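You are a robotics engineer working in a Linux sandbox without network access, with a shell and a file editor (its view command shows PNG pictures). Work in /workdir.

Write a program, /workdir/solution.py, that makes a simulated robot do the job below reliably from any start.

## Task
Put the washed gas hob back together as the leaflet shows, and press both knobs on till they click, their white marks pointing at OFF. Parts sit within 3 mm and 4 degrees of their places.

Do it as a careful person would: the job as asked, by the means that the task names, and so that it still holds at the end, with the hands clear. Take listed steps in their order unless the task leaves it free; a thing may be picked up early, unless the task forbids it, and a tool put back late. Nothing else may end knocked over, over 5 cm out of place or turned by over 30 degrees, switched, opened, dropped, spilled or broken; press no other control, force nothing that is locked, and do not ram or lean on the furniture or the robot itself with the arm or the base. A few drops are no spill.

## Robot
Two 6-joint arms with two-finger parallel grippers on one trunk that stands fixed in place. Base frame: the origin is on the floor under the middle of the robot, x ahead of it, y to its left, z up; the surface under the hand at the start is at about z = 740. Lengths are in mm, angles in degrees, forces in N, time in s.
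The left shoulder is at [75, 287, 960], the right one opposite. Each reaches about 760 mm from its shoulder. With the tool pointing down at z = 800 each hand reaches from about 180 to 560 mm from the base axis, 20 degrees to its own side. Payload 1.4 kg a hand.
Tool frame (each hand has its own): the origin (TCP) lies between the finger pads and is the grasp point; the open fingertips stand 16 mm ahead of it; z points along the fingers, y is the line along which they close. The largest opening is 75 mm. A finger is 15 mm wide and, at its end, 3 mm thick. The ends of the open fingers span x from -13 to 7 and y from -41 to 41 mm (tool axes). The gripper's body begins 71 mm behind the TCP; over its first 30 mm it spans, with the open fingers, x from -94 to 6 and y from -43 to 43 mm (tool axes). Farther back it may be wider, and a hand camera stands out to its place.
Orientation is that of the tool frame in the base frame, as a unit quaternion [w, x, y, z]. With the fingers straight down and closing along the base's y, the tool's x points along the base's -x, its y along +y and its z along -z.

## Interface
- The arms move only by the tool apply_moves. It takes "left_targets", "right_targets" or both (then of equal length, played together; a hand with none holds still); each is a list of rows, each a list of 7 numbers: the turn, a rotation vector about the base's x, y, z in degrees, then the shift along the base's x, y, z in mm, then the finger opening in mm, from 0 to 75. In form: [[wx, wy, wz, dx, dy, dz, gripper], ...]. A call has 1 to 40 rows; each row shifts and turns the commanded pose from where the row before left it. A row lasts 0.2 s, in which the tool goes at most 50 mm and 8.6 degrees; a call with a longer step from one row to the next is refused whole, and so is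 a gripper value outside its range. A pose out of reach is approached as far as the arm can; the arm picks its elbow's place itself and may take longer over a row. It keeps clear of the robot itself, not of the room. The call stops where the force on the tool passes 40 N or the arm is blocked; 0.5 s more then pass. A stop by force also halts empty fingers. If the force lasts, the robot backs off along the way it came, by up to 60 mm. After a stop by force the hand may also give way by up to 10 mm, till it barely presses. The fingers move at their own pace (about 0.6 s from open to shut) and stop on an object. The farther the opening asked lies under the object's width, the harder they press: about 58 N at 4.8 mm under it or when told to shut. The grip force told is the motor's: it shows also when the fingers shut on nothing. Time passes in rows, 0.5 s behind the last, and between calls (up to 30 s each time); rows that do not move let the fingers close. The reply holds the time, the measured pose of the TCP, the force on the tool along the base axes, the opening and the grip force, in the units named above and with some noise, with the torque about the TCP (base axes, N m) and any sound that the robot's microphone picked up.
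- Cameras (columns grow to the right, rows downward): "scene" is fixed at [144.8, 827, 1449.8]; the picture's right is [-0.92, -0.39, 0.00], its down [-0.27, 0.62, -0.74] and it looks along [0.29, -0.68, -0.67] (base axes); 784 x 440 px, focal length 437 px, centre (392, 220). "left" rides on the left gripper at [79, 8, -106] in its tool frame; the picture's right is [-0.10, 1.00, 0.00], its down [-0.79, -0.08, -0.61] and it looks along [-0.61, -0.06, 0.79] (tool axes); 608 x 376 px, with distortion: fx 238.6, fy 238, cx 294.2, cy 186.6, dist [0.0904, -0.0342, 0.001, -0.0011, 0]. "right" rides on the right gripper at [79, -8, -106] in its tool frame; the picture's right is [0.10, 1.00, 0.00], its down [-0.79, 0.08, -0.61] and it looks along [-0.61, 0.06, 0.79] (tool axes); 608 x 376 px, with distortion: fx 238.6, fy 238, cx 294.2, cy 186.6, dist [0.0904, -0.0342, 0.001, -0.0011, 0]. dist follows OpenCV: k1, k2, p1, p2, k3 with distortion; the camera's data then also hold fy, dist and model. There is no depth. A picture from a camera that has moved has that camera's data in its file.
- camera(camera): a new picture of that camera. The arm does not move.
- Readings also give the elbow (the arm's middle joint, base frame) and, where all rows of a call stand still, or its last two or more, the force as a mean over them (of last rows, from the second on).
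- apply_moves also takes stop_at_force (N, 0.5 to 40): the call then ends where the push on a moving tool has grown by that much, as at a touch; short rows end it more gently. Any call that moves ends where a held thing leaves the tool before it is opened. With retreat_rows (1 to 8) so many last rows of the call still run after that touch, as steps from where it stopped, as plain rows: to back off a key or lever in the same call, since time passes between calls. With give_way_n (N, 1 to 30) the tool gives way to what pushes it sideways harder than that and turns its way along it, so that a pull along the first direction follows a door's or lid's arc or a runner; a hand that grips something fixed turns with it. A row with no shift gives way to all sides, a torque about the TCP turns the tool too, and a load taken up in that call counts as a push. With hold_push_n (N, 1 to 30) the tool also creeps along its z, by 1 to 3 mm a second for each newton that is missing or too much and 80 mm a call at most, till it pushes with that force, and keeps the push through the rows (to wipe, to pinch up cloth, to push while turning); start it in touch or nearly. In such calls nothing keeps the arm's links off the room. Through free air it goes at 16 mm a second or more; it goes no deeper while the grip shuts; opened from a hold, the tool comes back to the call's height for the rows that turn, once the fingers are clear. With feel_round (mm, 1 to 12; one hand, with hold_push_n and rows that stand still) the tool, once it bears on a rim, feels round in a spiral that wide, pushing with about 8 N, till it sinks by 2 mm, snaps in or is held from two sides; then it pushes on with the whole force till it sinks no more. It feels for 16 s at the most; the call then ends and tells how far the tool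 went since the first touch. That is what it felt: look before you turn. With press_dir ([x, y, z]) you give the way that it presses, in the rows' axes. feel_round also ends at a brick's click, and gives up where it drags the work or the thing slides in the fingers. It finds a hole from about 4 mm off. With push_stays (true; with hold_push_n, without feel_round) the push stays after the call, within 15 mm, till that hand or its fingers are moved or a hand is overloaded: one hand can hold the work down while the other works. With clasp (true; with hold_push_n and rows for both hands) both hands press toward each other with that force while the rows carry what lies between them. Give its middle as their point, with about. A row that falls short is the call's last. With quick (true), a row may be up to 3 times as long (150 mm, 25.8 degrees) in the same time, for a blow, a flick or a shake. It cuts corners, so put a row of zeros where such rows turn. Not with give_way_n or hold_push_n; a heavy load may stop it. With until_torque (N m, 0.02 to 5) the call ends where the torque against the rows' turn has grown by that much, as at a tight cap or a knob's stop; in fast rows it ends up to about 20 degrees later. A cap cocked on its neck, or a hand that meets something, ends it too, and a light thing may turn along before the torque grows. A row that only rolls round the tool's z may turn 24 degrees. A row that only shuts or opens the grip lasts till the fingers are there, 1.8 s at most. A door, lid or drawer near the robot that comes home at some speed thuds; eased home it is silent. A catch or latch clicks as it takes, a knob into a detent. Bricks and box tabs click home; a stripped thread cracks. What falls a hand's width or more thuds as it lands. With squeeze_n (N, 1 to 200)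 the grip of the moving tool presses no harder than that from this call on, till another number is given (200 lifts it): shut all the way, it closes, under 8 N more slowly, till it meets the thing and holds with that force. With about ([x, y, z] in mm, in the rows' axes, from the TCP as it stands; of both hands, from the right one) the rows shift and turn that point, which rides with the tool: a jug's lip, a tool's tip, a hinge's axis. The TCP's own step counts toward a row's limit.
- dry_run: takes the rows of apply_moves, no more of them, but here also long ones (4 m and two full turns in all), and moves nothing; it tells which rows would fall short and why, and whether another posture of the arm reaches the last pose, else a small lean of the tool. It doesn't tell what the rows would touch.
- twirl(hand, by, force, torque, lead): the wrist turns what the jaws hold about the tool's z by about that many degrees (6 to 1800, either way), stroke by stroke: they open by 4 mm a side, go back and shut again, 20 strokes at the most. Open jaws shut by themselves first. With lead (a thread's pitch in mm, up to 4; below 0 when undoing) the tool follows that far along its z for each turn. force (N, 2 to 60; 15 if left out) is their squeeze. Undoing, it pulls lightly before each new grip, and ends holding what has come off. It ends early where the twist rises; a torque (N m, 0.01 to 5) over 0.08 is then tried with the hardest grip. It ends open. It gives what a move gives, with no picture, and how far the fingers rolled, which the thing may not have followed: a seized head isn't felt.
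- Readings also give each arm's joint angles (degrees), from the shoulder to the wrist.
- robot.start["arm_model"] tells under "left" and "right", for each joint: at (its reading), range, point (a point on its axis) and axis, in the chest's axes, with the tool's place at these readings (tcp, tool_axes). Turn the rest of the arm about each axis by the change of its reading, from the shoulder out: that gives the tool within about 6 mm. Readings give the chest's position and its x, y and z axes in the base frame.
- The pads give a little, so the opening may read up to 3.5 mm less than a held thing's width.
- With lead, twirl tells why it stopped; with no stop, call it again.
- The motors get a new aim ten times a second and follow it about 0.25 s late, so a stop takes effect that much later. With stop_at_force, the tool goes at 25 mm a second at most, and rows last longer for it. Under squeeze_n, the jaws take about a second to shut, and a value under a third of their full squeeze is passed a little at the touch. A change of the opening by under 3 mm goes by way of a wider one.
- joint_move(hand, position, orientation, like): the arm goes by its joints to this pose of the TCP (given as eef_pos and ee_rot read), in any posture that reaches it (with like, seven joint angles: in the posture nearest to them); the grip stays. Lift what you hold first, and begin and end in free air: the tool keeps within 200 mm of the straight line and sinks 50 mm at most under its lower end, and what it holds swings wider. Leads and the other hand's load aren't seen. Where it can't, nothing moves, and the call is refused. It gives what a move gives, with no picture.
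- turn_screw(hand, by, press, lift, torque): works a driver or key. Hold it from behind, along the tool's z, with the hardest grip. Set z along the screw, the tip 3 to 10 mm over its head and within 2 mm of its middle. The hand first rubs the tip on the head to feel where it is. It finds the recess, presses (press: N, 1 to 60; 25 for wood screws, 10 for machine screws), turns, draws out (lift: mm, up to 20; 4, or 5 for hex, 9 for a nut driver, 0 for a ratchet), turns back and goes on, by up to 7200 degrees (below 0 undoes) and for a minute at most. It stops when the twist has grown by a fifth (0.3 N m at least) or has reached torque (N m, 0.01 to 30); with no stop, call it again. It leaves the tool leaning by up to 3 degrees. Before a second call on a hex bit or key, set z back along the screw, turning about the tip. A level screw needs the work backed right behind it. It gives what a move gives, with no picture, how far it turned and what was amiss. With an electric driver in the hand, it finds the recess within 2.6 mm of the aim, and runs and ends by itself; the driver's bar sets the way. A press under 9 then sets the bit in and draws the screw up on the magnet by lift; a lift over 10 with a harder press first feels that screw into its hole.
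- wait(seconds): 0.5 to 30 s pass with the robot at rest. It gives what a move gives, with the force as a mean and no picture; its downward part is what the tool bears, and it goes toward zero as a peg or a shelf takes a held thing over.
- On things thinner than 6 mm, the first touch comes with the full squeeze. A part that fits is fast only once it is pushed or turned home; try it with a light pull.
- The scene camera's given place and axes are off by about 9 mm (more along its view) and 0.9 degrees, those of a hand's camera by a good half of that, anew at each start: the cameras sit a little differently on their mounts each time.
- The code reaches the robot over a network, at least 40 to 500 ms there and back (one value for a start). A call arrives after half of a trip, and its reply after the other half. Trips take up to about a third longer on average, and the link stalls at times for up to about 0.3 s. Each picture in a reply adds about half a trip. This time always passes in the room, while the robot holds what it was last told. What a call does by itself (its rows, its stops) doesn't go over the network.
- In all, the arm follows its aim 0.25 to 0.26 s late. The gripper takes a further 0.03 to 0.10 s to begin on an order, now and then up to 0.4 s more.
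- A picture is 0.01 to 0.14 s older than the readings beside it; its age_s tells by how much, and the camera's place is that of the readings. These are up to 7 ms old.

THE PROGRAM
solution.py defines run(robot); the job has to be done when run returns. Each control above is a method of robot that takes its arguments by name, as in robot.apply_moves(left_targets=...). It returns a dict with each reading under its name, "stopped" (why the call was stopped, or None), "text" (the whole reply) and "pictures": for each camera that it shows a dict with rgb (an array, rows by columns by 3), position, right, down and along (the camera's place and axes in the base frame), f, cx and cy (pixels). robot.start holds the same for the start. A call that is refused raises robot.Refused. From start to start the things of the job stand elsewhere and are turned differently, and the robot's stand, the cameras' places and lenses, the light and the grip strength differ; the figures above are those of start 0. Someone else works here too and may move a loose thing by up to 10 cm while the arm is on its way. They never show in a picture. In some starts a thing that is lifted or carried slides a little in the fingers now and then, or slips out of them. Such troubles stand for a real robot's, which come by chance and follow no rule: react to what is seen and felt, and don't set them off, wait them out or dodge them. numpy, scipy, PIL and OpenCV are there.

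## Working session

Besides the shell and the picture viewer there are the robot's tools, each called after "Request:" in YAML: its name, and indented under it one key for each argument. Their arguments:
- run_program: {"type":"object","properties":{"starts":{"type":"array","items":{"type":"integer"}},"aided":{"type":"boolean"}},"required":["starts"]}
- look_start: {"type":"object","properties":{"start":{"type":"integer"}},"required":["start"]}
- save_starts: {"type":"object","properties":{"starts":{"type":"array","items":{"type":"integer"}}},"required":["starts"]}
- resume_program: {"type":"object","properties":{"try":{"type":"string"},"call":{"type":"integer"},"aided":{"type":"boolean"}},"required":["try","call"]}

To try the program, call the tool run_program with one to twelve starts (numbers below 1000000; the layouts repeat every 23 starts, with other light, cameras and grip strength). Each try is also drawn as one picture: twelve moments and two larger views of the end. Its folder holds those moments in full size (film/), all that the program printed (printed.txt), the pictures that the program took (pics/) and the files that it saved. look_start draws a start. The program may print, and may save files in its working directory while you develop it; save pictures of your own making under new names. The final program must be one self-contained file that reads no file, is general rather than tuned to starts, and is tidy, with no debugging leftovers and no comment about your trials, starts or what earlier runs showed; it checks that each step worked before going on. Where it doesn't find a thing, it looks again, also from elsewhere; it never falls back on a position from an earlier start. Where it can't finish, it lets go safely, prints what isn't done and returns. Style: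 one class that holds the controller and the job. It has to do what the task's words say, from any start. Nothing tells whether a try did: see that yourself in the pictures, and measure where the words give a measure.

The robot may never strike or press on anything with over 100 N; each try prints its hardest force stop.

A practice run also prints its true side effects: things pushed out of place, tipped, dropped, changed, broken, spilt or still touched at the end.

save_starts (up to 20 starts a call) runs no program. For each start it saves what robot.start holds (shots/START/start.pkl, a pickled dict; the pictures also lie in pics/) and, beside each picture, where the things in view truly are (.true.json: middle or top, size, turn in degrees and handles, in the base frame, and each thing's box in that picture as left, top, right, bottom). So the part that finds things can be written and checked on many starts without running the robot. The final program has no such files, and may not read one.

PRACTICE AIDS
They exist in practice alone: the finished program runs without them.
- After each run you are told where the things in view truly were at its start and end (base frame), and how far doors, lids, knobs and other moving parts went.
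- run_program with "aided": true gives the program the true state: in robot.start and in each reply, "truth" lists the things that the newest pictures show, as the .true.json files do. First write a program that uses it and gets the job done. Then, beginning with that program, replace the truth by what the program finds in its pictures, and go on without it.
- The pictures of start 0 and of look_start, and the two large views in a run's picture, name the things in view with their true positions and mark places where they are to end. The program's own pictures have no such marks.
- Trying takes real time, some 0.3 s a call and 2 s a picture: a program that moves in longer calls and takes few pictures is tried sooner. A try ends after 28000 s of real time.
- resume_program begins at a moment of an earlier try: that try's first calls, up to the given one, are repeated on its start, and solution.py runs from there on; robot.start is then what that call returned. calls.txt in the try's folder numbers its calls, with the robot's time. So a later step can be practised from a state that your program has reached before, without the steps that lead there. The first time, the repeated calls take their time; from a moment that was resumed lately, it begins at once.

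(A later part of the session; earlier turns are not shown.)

```bash
cd /workdir && sed -n 1000,1400p solution.py
```

```text
            tries = [fit(view, HOB, place, prior, others, start=guess) for guess in hob_guesses(view, others)
                     if np.linalg.norm(offset(place, guess)[3:]) < .5]
            found = max([found, *tries], key=lambda f: f.share * min(f.count, 150))
        elif found.share < .65 and found.seen > 90:
            doubt, arm.doubt = arm.doubt, arm.doubt + np.diag(SURPRISE ** 2)
            wider = fit(view, HOB, *self.expectation(arm, hob_in_camera), others, (12, 8, 5, 3, 2, 2))
            found, arm.doubt = (wider, arm.doubt) if wider.share > max(found.share + .2, .7) else (found, doubt)
        view.hob = found
        if (found.share > .55 and found.count > 25) if arm.sightings > 3 else (found.share > .77 and found.count > 200):
            self.learn(view, hob_in_camera, found)
            arm.sightings += 1

    def discover_hob(self, view):
        tries = [fit(view, HOB, guess, spread(20, 6), view.robot) for guess in hob_guesses(view, view.robot)]
        tries = [found for found in tries if found.share > .77 and found.count > 200]
        if tries:
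            seen = view.camera @ max(tries, key=lambda found: found.share).place
            self.hob = pose((*seen[:2, 3], TABLE + PLATE_HEIGHT), yaw=yaw_of(seen))
            self.front = self.hob @ pose(yaw=0 if self.hob[0, 1] > 0 else 180)
        return bool(tries)

    def track_hob(self, view):
        """Measures the hob anew after it has been moved: roughly at first, and then with its parts drawn along."""
        rough = [pose((x, y, 0), yaw=turn) for x, y in ((0, 0), (0, 12), (0, -12), (12, 0), (-12, 0))
                 for turn in range(-12, 13, 4)]
        for starts in (rough, [pose()]):
            place, others = inv(view.camera) @ self.hob, self.scenery(view, hob=False)
            found = max((fit(view, HOB, place, SLID_ON_TABLE, others, (12, 8, 5, 3, 2, 2), place @ start)
                         for start in starts), key=lambda f: f.share)
            if found.share > .5 and found.count > 80:
                seen = view.camera @ found.place
                self.move_hob(pose((*seen[:2, 3], self.hob[2, 3]), yaw=yaw_of(seen)) @ inv(self.hob))
        self.hob_moved = found.share < .65 or found.count < 100

    def move_hob(self, change):
        change = pose(change[:3, 3], yaw=yaw_of(change))        # or rounding errors would feed on themselves
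        self.hob, self.front = change @ self.hob, change @ self.front
        for part in self.parts:
            if part.seat is not None:
                part.place = change @ part.place

    def look_at(self, arm, point, distance=300, swing=0, tilt=12):
        """Takes a picture of a point from a pose that suits the arm, swung round the point by about so many degrees."""
        outward = np.degrees(np.arctan2(*(point - arm.shoulder)[1::-1]))
        choices = np.array([(a, t) for a in range(-50, 51, 10) for t in range(-16, 57, 8)])
        back = pose(-apply(arm.mount, FREE_SIGHT * distance))
        tools = [pose(point, facing(outward + a, t)) @ back for a, t in choices]
        costs = self.strain(arm, tools, point, 120) / 3 + (((choices - [swing, tilt]) / [14, 10]) ** 2).sum(1)
        if np.isinf(costs.min()):
            return None
        arm.opening = 75
        self.travel(arm, tools[costs.argmin()])
        return self.look(arm)

    def survey(self):
        """Lets each arm find the hob and learn its own errors on it from several sides, and then finds the parts."""
        for arm in self.arms:
            self.park(arm)
        views = []
        for arm in self.arms:
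            self.sight_hob(arm)
            for i, (x, y, z, distance, swing, tilt) in enumerate(SURVEY):
                view = self.look_at(arm, apply(self.front, (x * -arm.side, y, z)), distance, swing * arm.side, tilt)
                if i < 3 and arm is self.arms[0]:
                    self.anchor(arm)
                elif i >= 3:
                    views.append(view)
        self.home = self.front
        self.collect(views, KINDS)

    def sight_hob(self, arm):
        for x, y in ((560, 50), (660, 30), (460, 50), (560, -60), (560, 150), (660, -60), (460, -60)):
            point = np.array([x, y * arm.side, TABLE + PLATE_HEIGHT])
            if self.hob is None:
                self.look_at(arm, point - [40, 0, 0], 380, 15 * arm.side, 20)
            else:
                self.look_at(arm, point + (self.hob[:3, 3] - [560, 0, point[2]]), 330, 15 * arm.side, 20)
            if arm.sightings:
                return
        raise RuntimeError("the hob is not to be seen")

    def anchor(self, arm):
        """Shifts and turns the hob's assumed pose, so that this arm's shoulder comes to stand where it is meant to."""
        base = arm.calibration[BASE]
        change = pose(arm.shoulder) @ inv(pose(arm.shoulder + [*base[:2], 0], yaw=np.degrees(base[5])))
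        self.move_hob(change)
        base[:] = offset(pose(arm.shoulder), change @ nudged(pose(arm.shoulder), base))

    def examine(self, view, kind, place, others, prior=LYING_FLAT, reaches=(5, 3, 2, 2), start=None, known=False):
        """Fits a part near this pose in the camera; the result's quality is 0 where it can't be that part."""
        found = fit(view, kind.model, place, prior, others, reaches, start)
        if not kind.period:
            found.place = found.place @ pose(yaw=-yaw_of(inv(place) @ found.place))
        whole = len(visible_edges(view, kind.model, found.place, ()).points)
        found.quality = 0.0
        if known and found.count >= 10 or found.count >= 20 and colour_fits(view, kind, found.place, others):
            if kind.model is not KNOB or mark_fits(view, found.place):
                found.quality = found.share * min(found.seen / whole / .7, 1)
        return found

    def sight(self, view, slope, kind, place, span, others):
        """Looks for a part within span of this pose in the camera, turned in any way."""
        turns = {0: [0], 90: range(-40, 50, 10), 360: range(0, 360, 45)}[kind.period]
        score, place = max((scan(view, slope, kind.model, place @ pose(yaw=turn), span) for turn in turns),
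                           key=lambda result: result[0])
        if score < .25:
            return SimpleNamespace(place=place, quality=0.0)
        if kind.period == 360:
            place = max((scan(view, slope, kind.model, place @ pose(yaw=turn), 6) for turn in range(0, 360, 12)),
                        key=lambda result: result[0])[1]
        ends = (0, 180) if kind.period == 360 else (0,)
        return clearest(self.examine(view, kind, place @ pose(yaw=turn), others) for turn in ends)

    def sightings(self, view, kind, level):
        """All places on a level plane where the picture seems to show a part of this kind."""
        others = self.scenery(view, hob=level == TABLE)
        slope, eye = slopes(view, others, kind.brass), view.camera[:3, 3]
        rows, columns = view.grey.shape
        uv = np.array([(u, v) for u in range(44, columns, 87) for v in range(40, rows - 80, 70)])
        for ray in np.c_[unbend(view, uv), np.ones(len(uv))] @ view.camera[:3, :3].T:
            at = eye + ray * (eye[2] - level) / max(-ray[2], .01)
            distance = np.linalg.norm(at - eye)
            if distance < 460:
                span = .16 * distance ** 2 / (eye[2] - level)
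                found = self.sight(view, slope, kind, inv(view.camera) @ pose(at), span, others)
                place = view.camera @ found.place
                on_hob = (np.abs(apply(inv(self.front), place[:3, 3])[:2]) < HOB_HALF).all()
                on_table = self.in_bounds(place) and not on_hob
                if (on_table and found.quality > .5) if level == TABLE else (on_hob and found.quality > .65):
                    quality = found.quality * share_in_frame(view, kind.model, found.place) - distance / 3000
                    if quality > .2:
                        yield SimpleNamespace(kind=kind, place=place, seat=None, flat=level == TABLE, quality=quality)

    def in_bounds(self, place):
        """Whether a part can lie here; what shows behind the hob is the leaflet's drawing of one."""
        x, y = apply(inv(self.front), place[:3, 3])[:2]
        return abs(x) < 580 and y < (280 if abs(x) > 200 else 125)

    def collect(self, views, kinds, levels=(TABLE,), earlier=()):
        """Adds the missing parts, the clearest first, from what these pictures show and from an earlier list."""
        seen = [part for view in views if view for kind in kinds if self.missing(kind) for level in levels
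                for part in self.sightings(view, kind, level)]
        for part in earlier:
            part.quality *= .8
        for part in sorted([*seen, *earlier], key=lambda part: -part.quality):
            if self.missing(part.kind) and self.is_free(part.kind, part.place, share=.7):
                self.parts.append(part)
                self.wall = min(self.wall, part.place[1, 3] - min(part.kind.radius, 70) - 10)

    def measure(self, views, kind, place):
        """Fits a part that may lie anyhow to several pictures at once, beginning at this pose."""
        infos, qualities = np.zeros((len(views), 6, 6)), np.zeros(len(views))
        for reaches in ((8, 5, 3), (5, 3, 2), (2, 2)):
            for i, view in enumerate(views):
                prior = spread(12, 12) + (infos.sum(0) - infos[i]) / 2
                found = self.examine(view, kind, inv(view.camera) @ place, self.scenery(view), prior, reaches)
                place, infos[i], qualities[i] = view.camera @ found.place, found.info, found.quality
            if qualities.max() < .35:
                break
        points = apply(place, kind.model.points)
        gap = (points[:, 2] - self.ground(points)).min()
        propped = self.obstacles().query(points)[0].min() < 10
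        quality = qualities.mean() * self.in_bounds(place) - max(-gap - 1.5, 0 if propped else gap - 4, 0) / 12
        place = levelled(kind, place)
        if place[2, 2] < -.96 and gap < 8:      # upside down, it lies level on its broad top
            place = pose((*place[:2, 3], self.ground(place[:3, 3]) + kind.height), UPSIDE_DOWN)
        if "cap" in kind.name and abs(place[2, 2]) > .7:
            contrast = max(spigot_contrast(view, kind, inv(view.camera) @ place) for view in views)
            quality *= (contrast > .45) == (place[2, 2] < 0)
        if any(np.linalg.norm((part.place - place)[:3, 3]) < 12 and part.kind.name[-3:] == kind.name[-3:]
               for part in self.parts):
            quality = 0.0       # it is another part, and a known one
        flat = lean_of(place) < 1 and abs(place[2, 3] - TABLE) < 4
        return SimpleNamespace(kind=kind, place=place, seat=None, flat=flat, quality=quality)

    def measure_seat(self, views, kind, seat):
        """The same for a part that may have fallen right into this seat."""
        looks = [(view, kind, inv(view.camera) @ seat, self.scenery(view)) for view in views]
        qualities = [self.examine(*look, SNUG, (3, 2, 2), known=True).quality * colour_fits(*look) for look in looks]
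        return SimpleNamespace(kind=kind, place=seat, seat=None, flat=False, quality=np.median(qualities) + .05)

    def ground(self, points):
        """The height of the table or of the hob's plate at these points."""
        return TABLE + PLATE_HEIGHT * (np.abs(apply(inv(self.hob), points)[..., :2]) < HOB_HALF - 6).all(-1)

    def fallen(self, view, kind, near, span):
        """For each of a range of leans, the poses in which the picture best shows a part close to this point."""
        slope = slopes(view, view.robot, kind.brass)
        for model, place in self.scenery(view)[len(view.robot):]:       # the edges of known things don't count
            edges = visible_edges(view, model, place, ())
            for u, v in pixels(view, flatten(place, edges.points, edges.tangents)[0]):
                cv2.circle(slope, (round(u), round(v)), 2, 0, -1)
        levels = [inv(view.camera) @ pose((*near[:2], TABLE + share * PLATE_HEIGHT)) for share in (0, .5, 1, 1.5)]
        leans = np.arange(0, 49, 12) if kind.radius > 50 else np.arange(0, 91 if kind.model is BEZEL else 181, 22.5)
        for lean in leans:
            finds = [scan(view, slope, kind.model, at @ place, span) for place in tumbles(kind, lean) for at in levels]
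            for _, place in sorted(finds, key=lambda find: -find[0])[:27 // len(leans)]:
                yield view.camera @ place

    def missing(self, kind):
        return len(kind.seats) - sum(part.kind is kind for part in self.parts)

    def is_free(self, kind, place, but=None, share=1.0):
        """Whether a part of this kind would lie clear of the loose parts here, by this share of their two radii."""
        return all(np.linalg.norm((part.place - place)[:2, 3]) / share
                   > min(part.kind.radius, 75) + min(kind.radius, 75)
                   for part in self.parts if part is not but and part.seat is None)

    def view_of(self, point, swing):
        return self.look_at(min(self.arms, key=lambda arm: np.linalg.norm(arm.shoulder - point)), point, 300, swing)

    def search_near(self, kind, near):
        """Looks from three sides for a part that has been moved or has fallen, and may lie anyhow."""
        near = np.array([*near[:2], self.ground(near)])
        views = [view for view in (self.view_of(near, swing) for swing in (30, -30, 0)) if view]
        taken = [part.seat for part in self.parts if part.kind is kind]
        seats = [self.hob @ seat for index, seat in enumerate(kind.seats)
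                 if index not in taken and np.linalg.norm(apply(self.hob, seat[:3, 3]) - near) < 130]
        for view, span in zip(views[::-1], (80, 130, 130)):
            views.sort(key=lambda other: other is not view)
            guesses = [seat @ place for seat in seats for place in near_misses(kind) if span < 100]
            guesses += [part.place for level in LEVELS for part in self.sightings(view, kind, level)]
            finds = [self.measure(views, kind, place) for place in [*guesses, *self.fallen(view, kind, near, span)]]
            part = clearest(finds + [self.measure_seat(views, kind, seat) for seat in seats])
            if part.quality > .45:
                return self.parts.append(part)
        self.collect(views, [kind])

    def search_all_over(self, swing, outward, away):
        """Takes stock of the loose parts anew, from viewpoints that are swung and shifted by so much."""
        views = [self.view_of(apply(self.front, ((x + outward) * side, y + away, z)), swing * side)
                 for side in (1, -1) for x, y, z, *_ in SURVEY[2:]]
        loose = [part for part in self.parts if part.seat is None and part.flat]
        self.parts = [part for part in self.parts if part.seat is not None or not part.flat]
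        self.collect(views, KINDS, LEVELS, loose)

    def search(self, kind):
        """Looks for a missing part round its last place, and then everywhere."""
        if self.lost_at is not None:
            self.search_near(kind, self.lost_at)
        for viewpoints in ((20, 60, -50), (-20, -40, 50), (0, 70, 20)):
            if self.missing(kind):
                self.search_all_over(*viewpoints)
                if len(kind.seats) == 1 and not self.missing(kind):     # only a close look tells which side is up
                    self.forget(next(part for part in self.parts if part.kind is kind))
                    self.search_near(kind, self.lost_at)
        if self.missing(kind):
            raise LookupError(f"a {kind.name} is not to be found")

    def forget(self, part):
        """Drops a part that has gone from the list, so that it is searched for."""
        self.parts = [other for other in self.parts if other is not part]
        self.lost_at = part.place[:3, 3]

    def track(self, view, part, span=10):
        """Measures a lying part anew, and tells whether it could, since the robot itself may be in the way."""
        if view is None or share_in_sight(view, part.kind.model, inv(view.camera) @ part.place, view.robot[-1:]) < .5:
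            return False
        others, place = self.scenery(view, but=part), inv(view.camera) @ part.place
        prior = LYING_FLAT if part.flat or part.place[2, 2] < -.99 else LYING_ANYHOW
        found = self.examine(view, part.kind, place, others, prior, known=True)
        if found.quality < .6:
            again = self.sight(view, slopes(view, view.robot, part.kind.brass), part.kind, place, span, others)
            found = clearest([found, again])
            if part.flat and part.kind.brass:
                found.quality *= self.overturned(view, part.kind, place, others) < max(found.quality + .2, .6)
        if found.quality < .35:
            self.forget(part)
            raise RuntimeError(f"the {part.kind.name} is not where it was")
        part.place = view.camera @ found.place
        return True

    def overturned(self, view, kind, place, others):
        """How well the picture shows a part lying upside down about this pose in the camera."""
        place = place @ pose((0, 0, kind.height), UPSIDE_DOWN)
        return clearest(self.examine(view, kind, place @ pose((x, y, 0)), others, reaches=(8, 5, 3, 2, 2), known=True)
                        for x in (-6, 0, 6) for y in (-6, 0, 6)).quality

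    def track_load(self, view):
        """Measures how the held part sits in the fingers; it may have slid between the pads or turned about them."""
        arm, kind = view.arm, view.arm.load.kind
        others, place = self.scenery(view, but=arm.load), view.tool @ arm.first_grip

        def moved(x):
            return nudged(pose(PAD), x) @ inv(pose(PAD)) @ arm.first_grip

        rates = jacobian(moved, np.zeros(6))
        steady, loose = (np.linalg.inv(rates @ np.linalg.inv(give) @ rates.T)
                         for give in (spread(.6, 1.2), spread((3, .7, 4), (3, 8, 3))))
        found = self.examine(view, kind, place, others, steady, start=view.tool @ arm.grip, known=True)
        if found.quality < .85 * arm.best_quality:
            starts = [view.tool @ moved(np.array([x, 0, z, 0, np.radians(turn), 0]))
                      for x, z, turn in ((0, 0, 0), (0, 5, 0), (4, 3, 0), (-4, 3, 0), (0, 0, 10), (0, 0, -10))]
            slid = clearest(self.examine(view, kind, place, others, loose, (9, 6, 4, 3, 2, 2), start, known=True)
                            for start in starts)
            # A gleaming part looks nearer than it is, so a slide upward needs better proof.
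            risen = view.camera[2, :3] @ (apply(slid.place @ inv(arm.first_grip), PAD) - apply(view.tool, PAD))
            if slid.quality > max(found.quality + np.interp(risen, [.5, 3], [.12, .4]), .5):
                found, arm.first_grip = slid, inv(view.tool) @ slid.place
        if found.quality > .4:
            arm.grip, arm.best_quality = inv(view.tool) @ found.place, max(found.quality, .95 * arm.best_quality)

    # ------------------------------------------------------------ planning

    def grasp_costs(self, part, stand, any_bearing=False):
        """The strain of each grasp of the part standing at this pose, by arm, grip, tilt and bearing."""
        kind = part.kind
        costs = np.full((2, len(kind.grips), len(TILTS), len(BEARINGS)), np.inf)
        for a, arm in enumerate(self.arms):
            outward = np.degrees(np.arctan2(*(stand[:3, 3] - arm.shoulder)[1::-1]))
            usable = np.abs(wrap(yaw_of(stand) + BEARINGS - outward)) < 110
            if kind.period == 90 and not any_bearing:
                usable &= BEARINGS % 90 == 0
            for g, grip in enumerate(kind.grips):
                tools = [grasp_pose(kind, stand, bearing, tilt, grip) for tilt in TILTS for bearing in BEARINGS[usable]]
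                strains = self.strain(arm, tools, stand[:3, 3], kind.opening, part)
                costs[a, g][:, usable] = strains.reshape(len(TILTS), -1)
        return costs + ((TILTS[:, None] - 12) / 35) ** 2

    def pick_costs(self, part, stand):
        """The same for the place where the part is; grasps like those already tried there cost more."""
        costs = self.grasp_costs(part, stand)
        for a, azimuth, tilt in self.tried:
            costs[a] += 4 * np.exp(-(wrap(yaw_of(stand) + BEARINGS - azimuth) / 20) ** 2
                                   - ((TILTS[:, None] - tilt) / 15) ** 2)
        return costs

    def free_spots(self, part):
        """Level places where the part can be laid down for a while."""
        spots = [place for radius, place in self.spots if radius > part.kind.radius - 15]
        spots += [self.hob @ pose((0, SPINDLES[0][1], 0))] * int(part.kind.radius < 35)
        spots = [spot for spot in spots if self.is_free(part.kind, spot, but=part, share=1.2)]
        return [pose(spot[:3, 3]) for spot in spots + [part.place] * int(part.flat)]

    def choose(self, part, stand, options):
        """The best of these options, each a site and its costs by arm, grip, tilt, bearing and the way to the site."""
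        costs, site = min(options, key=lambda option: option[0].min(), default=(np.array(np.inf), None))
        if np.isinf(costs.min()):
            self.forget(part)
            raise RuntimeError(f"no grasp brings the {part.kind.name} to its place")
        a, g, t, b, *way = np.unravel_index(costs.argmin(), costs.shape)
        self.tried.append((a, yaw_of(stand) + BEARINGS[b], TILTS[t]))
        return SimpleNamespace(arm=self.arms[a], stand=stand, site=site, way=way, cost=costs.min(),
                               tool=grasp_pose(part.kind, stand, BEARINGS[b], TILTS[t], part.kind.grips[g]))

    def plan(self, part, seat):
        """Chooses the grasp and the part's next pose: its seat, or a spot from which it can be gripped better."""
        kind, count, part.place = part.kind, len(BEARINGS), levelled(part.kind, part.place)
        turned = (np.arange(count)[:, None] + np.arange(count)) % count

        def carries(start, end):
            return start[..., None] + end[..., turned]      # by arm, grip, tilt, bearing and turn

        still_to_turn = np.where(BEARINGS % (kind.period or 10) == 0, 0, np.inf)
        here, there = self.pick_costs(part, part.place), self.grasp_costs(part, seat)
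        there += np.maximum(-5 - TILTS[:, None], 0) / 7       # leaning back, the camera judges heights badly
        options = [(carries(here, there) + still_to_turn, seat)]
        if options[0][0].min() > RELAY_COST + 2:
            for spot in self.free_spots(part):
                between = self.grasp_costs(part, spot, any_bearing=True)
                onward = (carries(between, there).min((0, 1, 2, 3)) + still_to_turn[turned]).min(1)
                options.append((carries(here, between) + onward + RELAY_COST, spot))
        plan = self.choose(part, part.place, options)
        plan.target = plan.site @ pose(yaw=BEARINGS[plan.way[0]])
        return plan

    def plan_righting(self, part):
        """Chooses a grasp across an overturned part, and a tilt of the hand that turns it well toward upright.

        The part goes to the hob's front edge; if need be still upside down, since it can be gripped better there.
        """
        kind, middle = part.kind, apply(part.place, part.kind.pivot)
        stand = pose((*middle[:2], max(middle[2] - 7, underside(kind, part.place) + 1.5) - kind.tip))
        ahead, across, up = np.array([part.place[:3, 2] @ rot([0, 0, b]) for b in np.radians(BEARINGS)]).T
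        leans = wrap((np.degrees(np.arctan2(ahead, up)) + TILTS[:, None])[..., None] - TILTS)
        here = self.pick_costs(part, stand) + np.where(np.abs(across) < .1, 0, np.inf)
        here = here[..., None] + np.interp(leans, *RIGHTING_COST)
        sites = [self.hob @ pose((x, 45 - HOB_HALF[1], 0), yaw=90) for x in (-152, 0, 152)]
        plan = self.choose(part, stand, [(here + self.grasp_costs(part, site)[:, :, None, None, :, 0], site)
                                         for site in sites if self.is_free(kind, site, but=part)])
        target = grasp_pose(kind, plan.site, 0, TILTS[plan.way[0]], kind.grips[0]) @ inv(plan.tool) @ part.place
        plan.target = lifted(target, plan.site[2, 3] - underside(kind, target))
        return plan

    # ------------------------------------------------------------ handling

    @staticmethod
    def is_gripped(arm, part):
        return max(part.kind.width - 5, 1.5) < arm.width < part.kind.width + 3

    def pick(self, part, plan):
        arm, kind, planned, pads = plan.arm, part.kind, part.place, apply(plan.tool, PAD)

        def grasp(height=0.0):
            moved = part.place @ inv(planned)
            return pose(apply(moved, pads) + height * plan.stand[:3, 2], yaw=yaw_of(moved)) @ pose(-pads) @ plan.tool

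        def follow(view, span):
            seen = self.track(view, part, span)
            change = inv(planned) @ part.place
            if np.linalg.norm(change[:3, 3]) > 20 or abs(yaw_of(change)) > 12:
```

```bash
cd /workdir && sed -n 1400,1743p solution.py
```

```text
            if np.linalg.norm(change[:3, 3]) > 20 or abs(yaw_of(change)) > 12:
                raise RuntimeError(f"the {kind.name} lies elsewhere than planned")
            return seen

        def hover():
            arm.opening = kind.opening
            self.travel(arm, grasp(over + 28))

        over = apply(inv(plan.stand) @ planned, kind.model.points)[:, 2].max() - kind.tip
        hover()
        if not follow(self.look(arm), 25):
            follow(self.look_at(arm, part.place[:3, 3], 260), 25)
            hover()
        self.drive(arm, [self.reachable(arm, grasp(over + 10))], pace=8)
        self.drive(arm, [self.reachable(arm, grasp())], pace=8)
        ahead = np.zeros(3)     # a miss that keeps coming back is made up for
        for step in range(9):
            follow(self.look(arm), 10)
            miss = (self.tool(arm) - grasp())[:3, 3]
            if abs(miss[2]) > 1.3 + .3 * step or np.hypot(*miss[:2]) > 4:
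                ahead = np.clip(ahead - .4 * miss * (step > 1), -8, 8)
                self.drive(arm, [self.reachable(arm, pose(ahead) @ grasp(height)) for height in (12, 0)], pace=8)
            elif np.hypot(*miss[:2]) > 2 + .3 * step:
                self.trim(arm, pose(PAD), -miss[:2])
            else:
                break
        else:
            raise RuntimeError(f"the {arm.name} hand does not come to rest at the {kind.name}")
        self.set_fingers(arm, 0)
        if not self.is_gripped(arm, part):
            self.forget(part)
            raise RuntimeError(f"the fingers closed to {arm.width} mm on the {kind.name}")
        arm.load, arm.grip = part, inv(self.tool(arm)) @ part.place
        arm.grip[1, 3] = (inv(grasp()) @ part.place)[1, 3]
        arm.first_grip, arm.best_quality = arm.grip, .9
        if part.flat:
            self.spots.append((kind.radius, part.place))
        self.rise(arm, 25)
        self.track_load(self.look(arm))

    def holding(self, arm, target, height):
        """The joint angles that put the held part so high over its target."""
        return self.reachable(arm, lifted(target, height) @ inv(arm.grip))

    def height_over(self, arm, target):
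        return (self.tool(arm) @ arm.grip - target)[2, 3]

    def line_up(self, arm, mouth):
        """Poises the held part a little over this pose, so that the shoulder alone will lower it there."""
        kind = arm.load.kind
        for step in range(8):
            self.track_load(self.look(arm))
            held, sinking = self.tool(arm) @ arm.grip, rates_of(arm, arm.grip)[:3, 1]
            height = self.height_over(arm, mouth)
            miss = (held - mouth)[:2, 3] - sinking[:2] * height / sinking[2]
            turn = wrap(yaw_of(mouth) - yaw_of(held)) if kind.period else None
            error = np.hypot(*miss) + abs(np.radians(turn or 0)) * kind.radius
            if error > 4 or not 3 < height < 13 or lean_of(held) > 3.5:
                poised = self.holding(arm, mouth, 0) + SHOULDER * 8 / sinking[2]
                self.drive(arm, [self.holding(arm, mouth, 20)] * int(height < 16) + [poised], pace=8)
            elif error > .7 + .1 * step:
                self.trim(arm, arm.grip, -miss, turn)
            else:
                break

    def lower(self, arm, target, mouth=None):
        """Lowers the held part, by the shoulder alone till it is in its seat's mouth, then straight till it rests."""
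        height, entered = self.height_over(arm, target), arm.q
        if mouth is not None:
            height, entered = mouth - 3, arm.q + SHOULDER * (mouth - 3 - height) / rates_of(arm, arm.grip)[2, 1]
        for _ in range(4):
            way = self.holding(arm, target, max(height - 12, -6)) - self.holding(arm, target, height)
            self.drive(arm, [entered, entered + way], pace=4, free=False)
            before, height, entered = height, self.height_over(arm, target), arm.q
            if height < 1 or before - height < 2:
                break

    def press_home(self, arm):
        """Presses the held knob straight down, harder and harder, until it clicks."""
        rest, give = arm.q + arm.bias, yielding(arm.q, arm.grip[:3, 3])
        for force in range(7, 26, 3):
            try:
                if not self.clicked:
                    self.send(arm, [rest + give * (force - less) for less in (2, 1, 0, 0, 0)])
            except RuntimeError:
                if not self.clicked:        # a stop that comes after the click does no harm
                    raise
        return self.clicked

    def lay_down(self, arm, spot):
        """Lays the held part on a flat spot."""
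        self.travel(arm, lifted(spot, 25) @ inv(arm.grip))
        self.track_load(self.look(arm))
        self.drive(arm, [self.holding(arm, spot, 8)], pace=8)
        self.lower(arm, spot)
        self.track_load(self.look(arm))
        arm.load.flat = lean_of(spot) < 1
        self.release(arm)

    def tip_upright(self, plan):
        """Drags the held part's low side over the hob's edge, so that it turns between the lightly closed fingers."""
        arm, kind = plan.arm, plan.arm.load.kind
        low, high = .45 * kind.radius, .75 * kind.radius
        way = [(-90, 0, 60), (-90, 0, low), (-60, 0, low), (-45, 0, high), (0, 0, high), kind.pivot + [0, 0, 2]]
        pivot = apply(plan.target, kind.pivot)
        tools = [pose(at - pivot) @ plan.target @ inv(arm.grip) for at in apply(plan.site, way)]
        self.travel(arm, tools[0])
        self.look(arm)
        self.drive(arm, [self.reachable(arm, tools[1])], pace=8)
        try:
            self.set_fingers(arm, 0, squeeze_n=6)
            self.drive(arm, [self.reachable(arm, tool) for tool in tools[2:]], pace=4, free=False)
            self.release(arm)
        finally:
            self.set_fingers(arm, arm.opening, squeeze_n=200)

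    def insert(self, arm, seat):
        """Puts the held part into its seat. Where it lands on the rim, the next try makes up for the miss."""
        kind = arm.load.kind
        mouth = lifted(seat, kind.engage)
        self.travel(arm, lifted(mouth, 25) @ inv(arm.grip))
        for _ in range(5):
            self.line_up(arm, mouth)
            self.lower(arm, seat, kind.engage)
            self.track_load(self.look(arm))
            miss = (self.tool(arm) @ arm.grip - seat)[:3, 3]
            if (miss[2] < 3 or self.clicked) and (kind.model is not KNOB or self.press_home(arm)):
                arm.load.flat = False
                return self.release(arm)
            mouth[:2, 3] -= miss[:2] * min(.6, 1 / np.hypot(*miss[:2]))
            self.drive(arm, [self.holding(arm, mouth, 20)], pace=8)
        raise RuntimeError(f"the {kind.name} does not go down into its place")

    def release(self, arm):
        part = arm.load
        self.relax(arm, 3 * self.clicked)       # a knob that has clicked must not be tugged at
        part.place, arm.load = self.tool(arm) @ arm.grip, None
        self.set_fingers(arm, min(part.kind.width + 14, 75))
        self.rise(arm, part.kind.height - part.kind.tip + 25)

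    def measure_in_seat(self, view, part, seat):
        """Measures a part at its seat. Gives the quality of the find, and whether it puts the part amiss.

        The seat holds a part sideways, so one that is amiss rides high on it, lies well off it or is turned.
        """
        kind, others, place = part.kind, self.scenery(view, but=part), inv(view.camera) @ seat
        snug = self.examine(view, kind, place, others, SNUG, (3, 2, 2), known=True)
        starts = [inv(view.camera) @ part.place] + [place @ pose(yaw=turn) for turn in (-10, 10) * (kind.period == 360)]
        loose = clearest(self.examine(view, kind, place, others, LYING_ANYHOW, (8, 5, 3, 2, 2), start, known=True)
                         for start in starts)
        found = loose if loose.quality > max(snug.quality + .12, .45) else snug
        miss = offset(place, found.place)
        amiss = miss[2] > 2.2 or np.linalg.norm(miss[:3]) > 6 or abs(np.degrees(miss[5])) > 3.3
        part.place = view.camera @ (found if amiss else snug).place
        return found.quality, amiss

    def is_seated(self, arm, part, seat):
        """Whether the part that went down into its seat still looks right; in doubt, a second view decides."""
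        quality, amiss = self.measure_in_seat(self.look(arm), part, seat)
        if amiss or quality < .45:
            view = self.look_at(arm, seat[:3, 3], 220)
            amiss = self.measure_in_seat(view, part, seat)[1] if view else amiss
        return not amiss

    def recover(self, arm):
        """After a mishap: lays down what the hand still holds, and takes the open hand up."""
        part = arm.load
        if part is not None and self.is_gripped(arm, part):
            spots = [part.place] + [place for radius, place in self.spots if radius >= part.kind.radius]
            try:
                self.rise(arm, 30)
                self.lay_down(arm, part.place if part.flat or lean_of(part.place) > OVERTURNED else spots[-1])
            finally:
                if arm.load is not None:
                    self.release(arm)
        elif not arm.parked:
            if part is not None:
                part.place, arm.load, self.tried = self.tool(arm) @ arm.grip, None, []
                self.forget(part)
            self.set_fingers(arm, max(arm.opening, min(arm.width + 14, 75)))
            self.rise(arm, 40)

    # ------------------------------------------------------------ a hob whose spindles are out of reach

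    def draw_near(self):
        """Tells whether the spindles are in reach. If not, lays a part aside or, with all clear, pulls the hob."""
        spindles = [apply(self.home @ inv(self.front) @ self.hob, (*at, 0)) for at in SPINDLES]
        way = max(min(np.hypot(*(at - arm.shoulder)[:2]) for arm in self.arms) for at in spindles) - KNOB_REACH
        if way < 15:
            return True
        goal = self.home @ pose((0, -way - 15, 0))

        def in_the_way(place):
            x, y = apply(inv(goal), place[:3, 3])[:2]
            return abs(x) < HOB_HALF[0] + 60 and -y < HOB_HALF[1] + 120

        self.spots = [(radius, place) for radius, place in self.spots if not in_the_way(place)]
        for kind, index in STEPS[-4:]:
            part = self.part_for(kind, index)
            if in_the_way(part.place):
                self.lay_aside(part, self.hob @ kind.seats[index])
                return False
        return self.walk_hob(goal, -1)

    def lay_aside(self, part, seat):
        """Takes a part to the free spot that is nearest to its seat; a wide spot has room for two."""
        spots = [pose(place[:3, 3] + shift * (radius > 50) * self.front[:3, 1], yaw=yaw_of(part.place))
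                 for radius, place in self.spots for shift in (-35, 35)]
        spots = [spot for spot in spots if self.is_free(part.kind, spot, share=1.5)]
        if not spots:
            raise RuntimeError(f"there is no room to lay the {part.kind.name} aside")
        self.relay(part, self.plan(part, min(spots, key=lambda spot: np.linalg.norm((spot - seat)[:3, 3]))))

    def walk_hob(self, goal, sense):
        """Tells whether the hob has come to this pose. If not, pulls (sense -1) or pushes (1) the end that lags."""
        def lag(arm):
            return sense * (apply(inv(self.front) @ goal, (-HOB_END * arm.side, 0, 0)))[1]

        for arm in self.arms:
            if self.hob_moved:
                self.look_at(arm, self.hob[:3, 3], 300, 0, 20)
        if self.hob_moved:
            raise RuntimeError("the hob is not where it was moved to")
        arm = max(self.arms, key=lag)
        if lag(arm) < 18:
            return True
        if sense < 0:
            socket = min(apply(self.hob, np.c_[SOCKETS, np.zeros(8)]), key=lambda at: np.linalg.norm(at - arm.shoulder))
            touch = grasp_pose(SimpleNamespace(tip=-1), pose(socket), yaw_of(self.front) + 90, 55, (2, 0, 0))
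            off, arm.opening = np.array([0, 0, 15]), 36
        else:       # with the hand on its side, nothing but the fingertips meets the hob
            touch = self.front @ pose((-HOB_END * arm.side, -HOB_HALF[1] - 7, -27), facing(90, 55))
            touch = touch @ pose((0, 0, -FINGERTIP), yaw=90 * arm.side)
            off, arm.opening = -15 * self.front[:3, 1], 3
        self.travel(arm, pose(2 * off) @ touch)
        for share in (1, 0):
            self.look(arm)
            self.drive(arm, [self.reachable(arm, pose(share * off) @ touch)], pace=8)
        if sense < 0:
            self.set_fingers(arm, 0)
            if not 12 < arm.width < 21:
                raise RuntimeError(f"the fingers closed to {arm.width} mm on the hob's socket")
        self.shove(arm, sense, min(lag(arm), 75))
        self.set_fingers(arm, 36 if sense < 0 else 3)
        self.drive(arm, [self.reachable(arm, pose(2.5 * off) @ self.tool(arm))], pace=8)
        self.look_at(arm, self.hob[:3, 3], 300, 0, 20)
        return False

    def shove(self, arm, sense, way):
        """Slides one end of the hob with the hand that touches it, leaning on harder until it yields."""
        start, heading, force, moved = self.tool(arm), sense * self.front[:3, 1], 4, np.zeros(3)
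        pivot, effort = self.front @ pose((HOB_HALF[0] * arm.side, 0, 0)), heading + [0, 0, .5 if sense < 0 else -.05]
        self.hob_moved = True
        while moved @ heading < way - 3 and abs(moved[2]) < 17 and force < 21:      # pushing fingertips creep upward
            q = self.reachable(arm, pose(moved * [1, 1, 0] + 8 * heading) @ start)
            self.send(arm, np.linspace(inverse(0, arm.command), q + arm.bias + force * yielding(q, PAD, effort), 5))
            step = (self.tool(arm) - start)[:3, 3] - moved
            moved, force = moved + step, force + 2 * (step @ heading < 4)
            turn = np.degrees(step @ self.front[:3, 1] / (HOB_HALF[0] + HOB_END))
            self.move_hob(pivot @ pose(yaw=-arm.side * turn) @ inv(pivot))
        self.relax(arm)

    # ------------------------------------------------------------ the job

    def part_for(self, kind, index):
        """The loose part that is meant for this seat."""
        if self.missing(kind):
            self.search(kind)
        side = kind.seats[index][0, 3]
        return max((part for part in self.parts if part.kind is kind and part.seat is None),
                   key=lambda part: (not part.flat, side * apply(inv(self.hob), part.place[:3, 3])[0]))

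    def relay(self, part, plan):
        self.pick(part, plan)
        if plan.target[:3, 2] @ plan.site[:3, 0] < -.4:
            self.tip_upright(plan)
        else:
            self.lay_down(plan.arm, plan.target)
        self.tried = []
        if lean_of(plan.target) > 1:
            self.forget(part)       # how it has come to lie remains to be seen
        else:
            self.track(self.look(plan.arm), part)

    def advance(self, kind, index):
        """Carries a part one leg toward its seat, and tells whether it is then seated."""
        part, seat, self.clicked = self.part_for(kind, index), self.hob @ kind.seats[index], False
        miss = offset(seat, part.place)
        if not kind.period and np.linalg.norm(miss[:3]) < 3 and miss[2] < 1.5 and lean_of(part.place) < 1:
            part.place, part.seat = seat, index     # it has fallen into its place
            return True
        overturned = lean_of(part.place) > OVERTURNED and kind.radius < 50
        plan = self.plan_righting(part) if overturned else self.plan(part, seat)
        if plan.site is seat:
            self.pick(part, plan)
            self.insert(plan.arm, plan.target)
            if self.is_seated(plan.arm, part, plan.target) and (kind.model is not KNOB or self.clicked):
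                part.seat = index
        else:
            self.relay(part, plan)
        return part.seat is not None

    def persist(self, step, *arguments):
        """Repeats a step until it tells that it is done, clearing up after each mishap."""
        self.tried, troubled = [], False
        for _ in range(14):
            try:
                for arm in self.arms * troubled:
                    self.recover(arm)
                troubled = False
                if step(*arguments):
                    return True
            except (RuntimeError, self.robot.Refused) as trouble:
                print(f"Trying again: {trouble}")
                troubled = True
            except LookupError as trouble:
                print(f"Giving up: {trouble}")
                break
        return False

    def install(self, kind, index):
        if kind.model is SUPPORT and index == 0:
            self.persist(self.draw_near)
        return self.persist(self.advance, kind, index)

    def run(self):
        steps = list(STEPS)
        try:
            self.survey()
            while steps and self.install(*steps[0]):
                steps.pop(0)
            for arm in self.arms:
                self.recover(arm)
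            if not self.persist(self.walk_hob, self.home, 1):
                print("The hob could not be pushed back to its place.")
            for arm in self.arms:
                self.park(arm)
        except (RuntimeError, self.robot.Refused) as trouble:
            print(f"Giving up: {trouble}")
        print("Not in place: " + ", ".join(kind.name for kind, _ in steps) if steps else "The hob is put together.")


def run(robot):
    HobAssembly(robot).run()
```

```bash
cd /workdir && cat /tmp/replay.py && cat dev/build.py && cat dev/ed.py && diff dev/job.py dev/job_v7.py && ls runs | tail -30
```

```text
import sys,json,pickle,os; sys.path.insert(0,'/workdir/dev')
from job import *
from util import draw
np.set_printoptions(precision=1,suppress=True,linewidth=200)
cv2.setNumThreads(1)
class R:
    def camera(s,camera):
        f=f'/workdir/runs/056_start418/pics/{s.n}_{camera}'; d=json.load(open(f+'.json')); d['rgb']=cv2.imread(f+'.png')[...,::-1].copy(); return {'pictures':{camera:d}}
j=HobAssembly.__new__(HobAssembly); j.robot=R(); st=pickle.load(open('/workdir/runs/057_start418/v/state150.pkl','rb'))
j.arms=[SimpleNamespace(**a) for a in st['arms']]; j.parts=[SimpleNamespace(**{**p,'kind':KINDS[p['kind']]}) for p in st['parts']]
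j.hob,j.front,j.spots,j.wall,j.hob_moved,j.clicked=st['hob'],st['front'],st['spots'],st['wall'],False,False
k=KINDS[4]; j.forget([p for p in j.parts if p.kind is k][0])
def look(n,w):
    a=j.arms[0 if os.path.exists(f'/workdir/runs/056_start418/pics/{n}_left.png') else 1]; a.width=w; j.robot.n=n; return j.look(a)
def near(ns):
    it=iter([look(n,74.5) for n in ns]); j.view_of=lambda *a:next(it); j.search_near(k,j.lost_at); p=j.parts[-1]; print('near',ns,p.kind.name,p.place[:3,3],'lean %.0f q %.2f'%(lean_of(p.place),p.quality),p.flat); return p
ims=[]
def track(p,n,span):
    v=look(n,66.6); ex=j.examine; Q=[]
    def e(*a,**kw): f=ex(*a,**kw); Q.append('%.2f/%d'%(f.quality,f.count)); return f
    j.examine=e
    try: j.track(v,p,span); print('  track',n,p.place[:3,3],'lean %.0f'%lean_of(p.place),Q)
    except RuntimeError as x: print('  track',n,x,Q); j.parts.append(p)
    j.examine=ex
    im=draw(v,[(k.model,inv(v.camera)@p.place)],others=[],k=4,crop=True); ims.append(cv2.resize(im,(300,int(300*im.shape[0]/im.shape[1]))))
for ns,ts in (((200,202,205),(208,211,213,215,217)),((223,225,227),(232,235,237,239,241)),((251,254,256),(258,262)),((266,268,270),(275,)),((281,284,286),(288,291)),((296,298,300),(305,308)),((314,317,319),(321,324))):
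    p=near(ns)
    for i,n in enumerate(ts): track(p,n,10 if i else 25)
    j.forget(p)
h=max(i.shape[0] for i in ims); ims=[np.pad(i,((0,h-i.shape[0]),(0,0),(0,0))) for i in ims]
while len(ims)%5: ims.append(0*ims[0])
cv2.imwrite('/tmp/p.png',np.vstack([np.hstack(ims[r:r+5]) for r in range(0,len(ims),5)]))
"""Concatenates the sources into the self-contained solution.py."""
import re
HEAD='''"""Puts a gas hob back together with two soft arms.

The hand cameras fit edge models of the hob and its parts to each picture. The hob also serves as the
calibration target that tells where each hand truly is. Every part is picked, lined up over its seat by
sight, lowered and checked, in the order of the leaflet; the knobs are pressed on till they click.
A part that has been moved or has slipped is searched for and, if it has overturned, set upright again.
Where the spindles lie out of reach, the hob is drawn nearer for the last steps and pushed back afterwards.
"""
'''
parts=[re.sub(r'^from (geo|arm|models) import \*\n','',open(f'/workdir/dev/{n}.py').read(),flags=re.M).strip('\n') for n in ('geo','models','arm','job')]
open('/workdir/solution.py','w').write(HEAD+'\n\n\n'.join(parts)+'\n')
class Ed:
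    def __init__(s,f): s.f='/workdir/dev/'+f; s.s=open(s.f).read()
    def sub(s,a,b):
        assert s.s.count(a)==1,(s.s.count(a),a); s.s=s.s.replace(a,b); return s
    def between(s,a,b,new):
        assert s.s.count(a)==1,(s.s.count(a),a); i=s.s.index(a); j=s.s.index(b,i); s.s=s.s[:i]+new+s.s[j:]; return s
    def save(s): open(s.f,'w').write(s.s)
053_start341
053_start342
053_start343
054_start400
054_start401
054_start402
054_start403
054_start404
054_start405
054_start406
054_start407
054_start408
054_start409
054_start410
054_start411
055_start317
056_start412
056_start413
056_start414
056_start415
056_start416
056_start417
056_start418
056_start419
056_start420
056_start421
056_start422
056_start432
057_start418
058_start418
```

```bash
cd /workdir && time python3 /tmp/replay.py 2>&1 | tail -70
```

```text
near (200, 202, 205) small burner cap [ 336.6 -178.4  740.3] lean 0 q 0.97 True
  track 208 [ 337.4 -178.1  740. ] lean 0 ['0.65/40']
  track 211 [ 329.9 -179.3  739.8] lean 0 ['0.27/17', '0.40/25']
  track 213 [ 321.7 -178.2  740. ] lean 0 ['0.32/20', '0.38/23']
  track 215 [ 319.6 -177.9  740. ] lean 0 ['0.32/20', '0.39/24']
  track 217 the small burner cap is not where it was ['0.32/20', '0.33/21']
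near (223, 225, 227) small burner cap [ 337.3 -178.9  740.6] lean 0 q 0.94 True
  track 232 [ 339.7 -179.6  740.4] lean 0 ['0.47/29', '0.39/24']
  track 235 [ 340.1 -181.7  739.8] lean 0 ['0.44/31', '0.31/21']
  track 237 [ 340.5 -181.6  739.8] lean 0 ['0.44/31', '0.38/25']
  track 239 [ 340.1 -181.7  739.8] lean 0 ['0.40/28', '0.00/17']
  track 241 [ 329.1 -172.5  739.7] lean 0 ['0.43/30', '0.44/29']
near (251, 254, 256) small burner cap [ 351.  -188.2  742.1] lean 11 q 0.79 False
  track 258 [ 354.5 -187.6  741.8] lean 11 ['0.44/28', '0.51/30']
  track 262 the small burner cap is not where it was ['0.27/17']
near (266, 268, 270) small burner cap [ 350.7 -187.6  741.4] lean 0 q 0.78 True
  track 275 the small burner cap is not where it was ['0.27/17']
near (281, 284, 286) small burner cap [ 351.  -188.   741.7] lean 0 q 0.76 True
  track 288 [ 353.6 -186.   741.8] lean 0 ['0.43/26', '0.47/27']
  track 291 the small burner cap is not where it was ['0.26/15']
near (296, 298, 300) small burner cap [ 350.8 -188.2  742.2] lean 0 q 0.73 True
  track 305 [ 352.8 -186.5  742.7] lean 0 ['0.44/25', '0.38/21']
  track 308 the small burner cap is not where it was ['0.25/16']
near (314, 317, 319) small burner cap [ 350.7 -188.1  742. ] lean 0 q 0.78 True
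  track 321 [ 352.6 -186.2  742.3] lean 0 ['0.52/29', '0.52/29']
  track 324 [ 353.1 -186.2  742.2] lean 0 ['0.39/22', '0.35/22']
real	1m14.925s
user	1m13.741s
sys	0m1.368s
```

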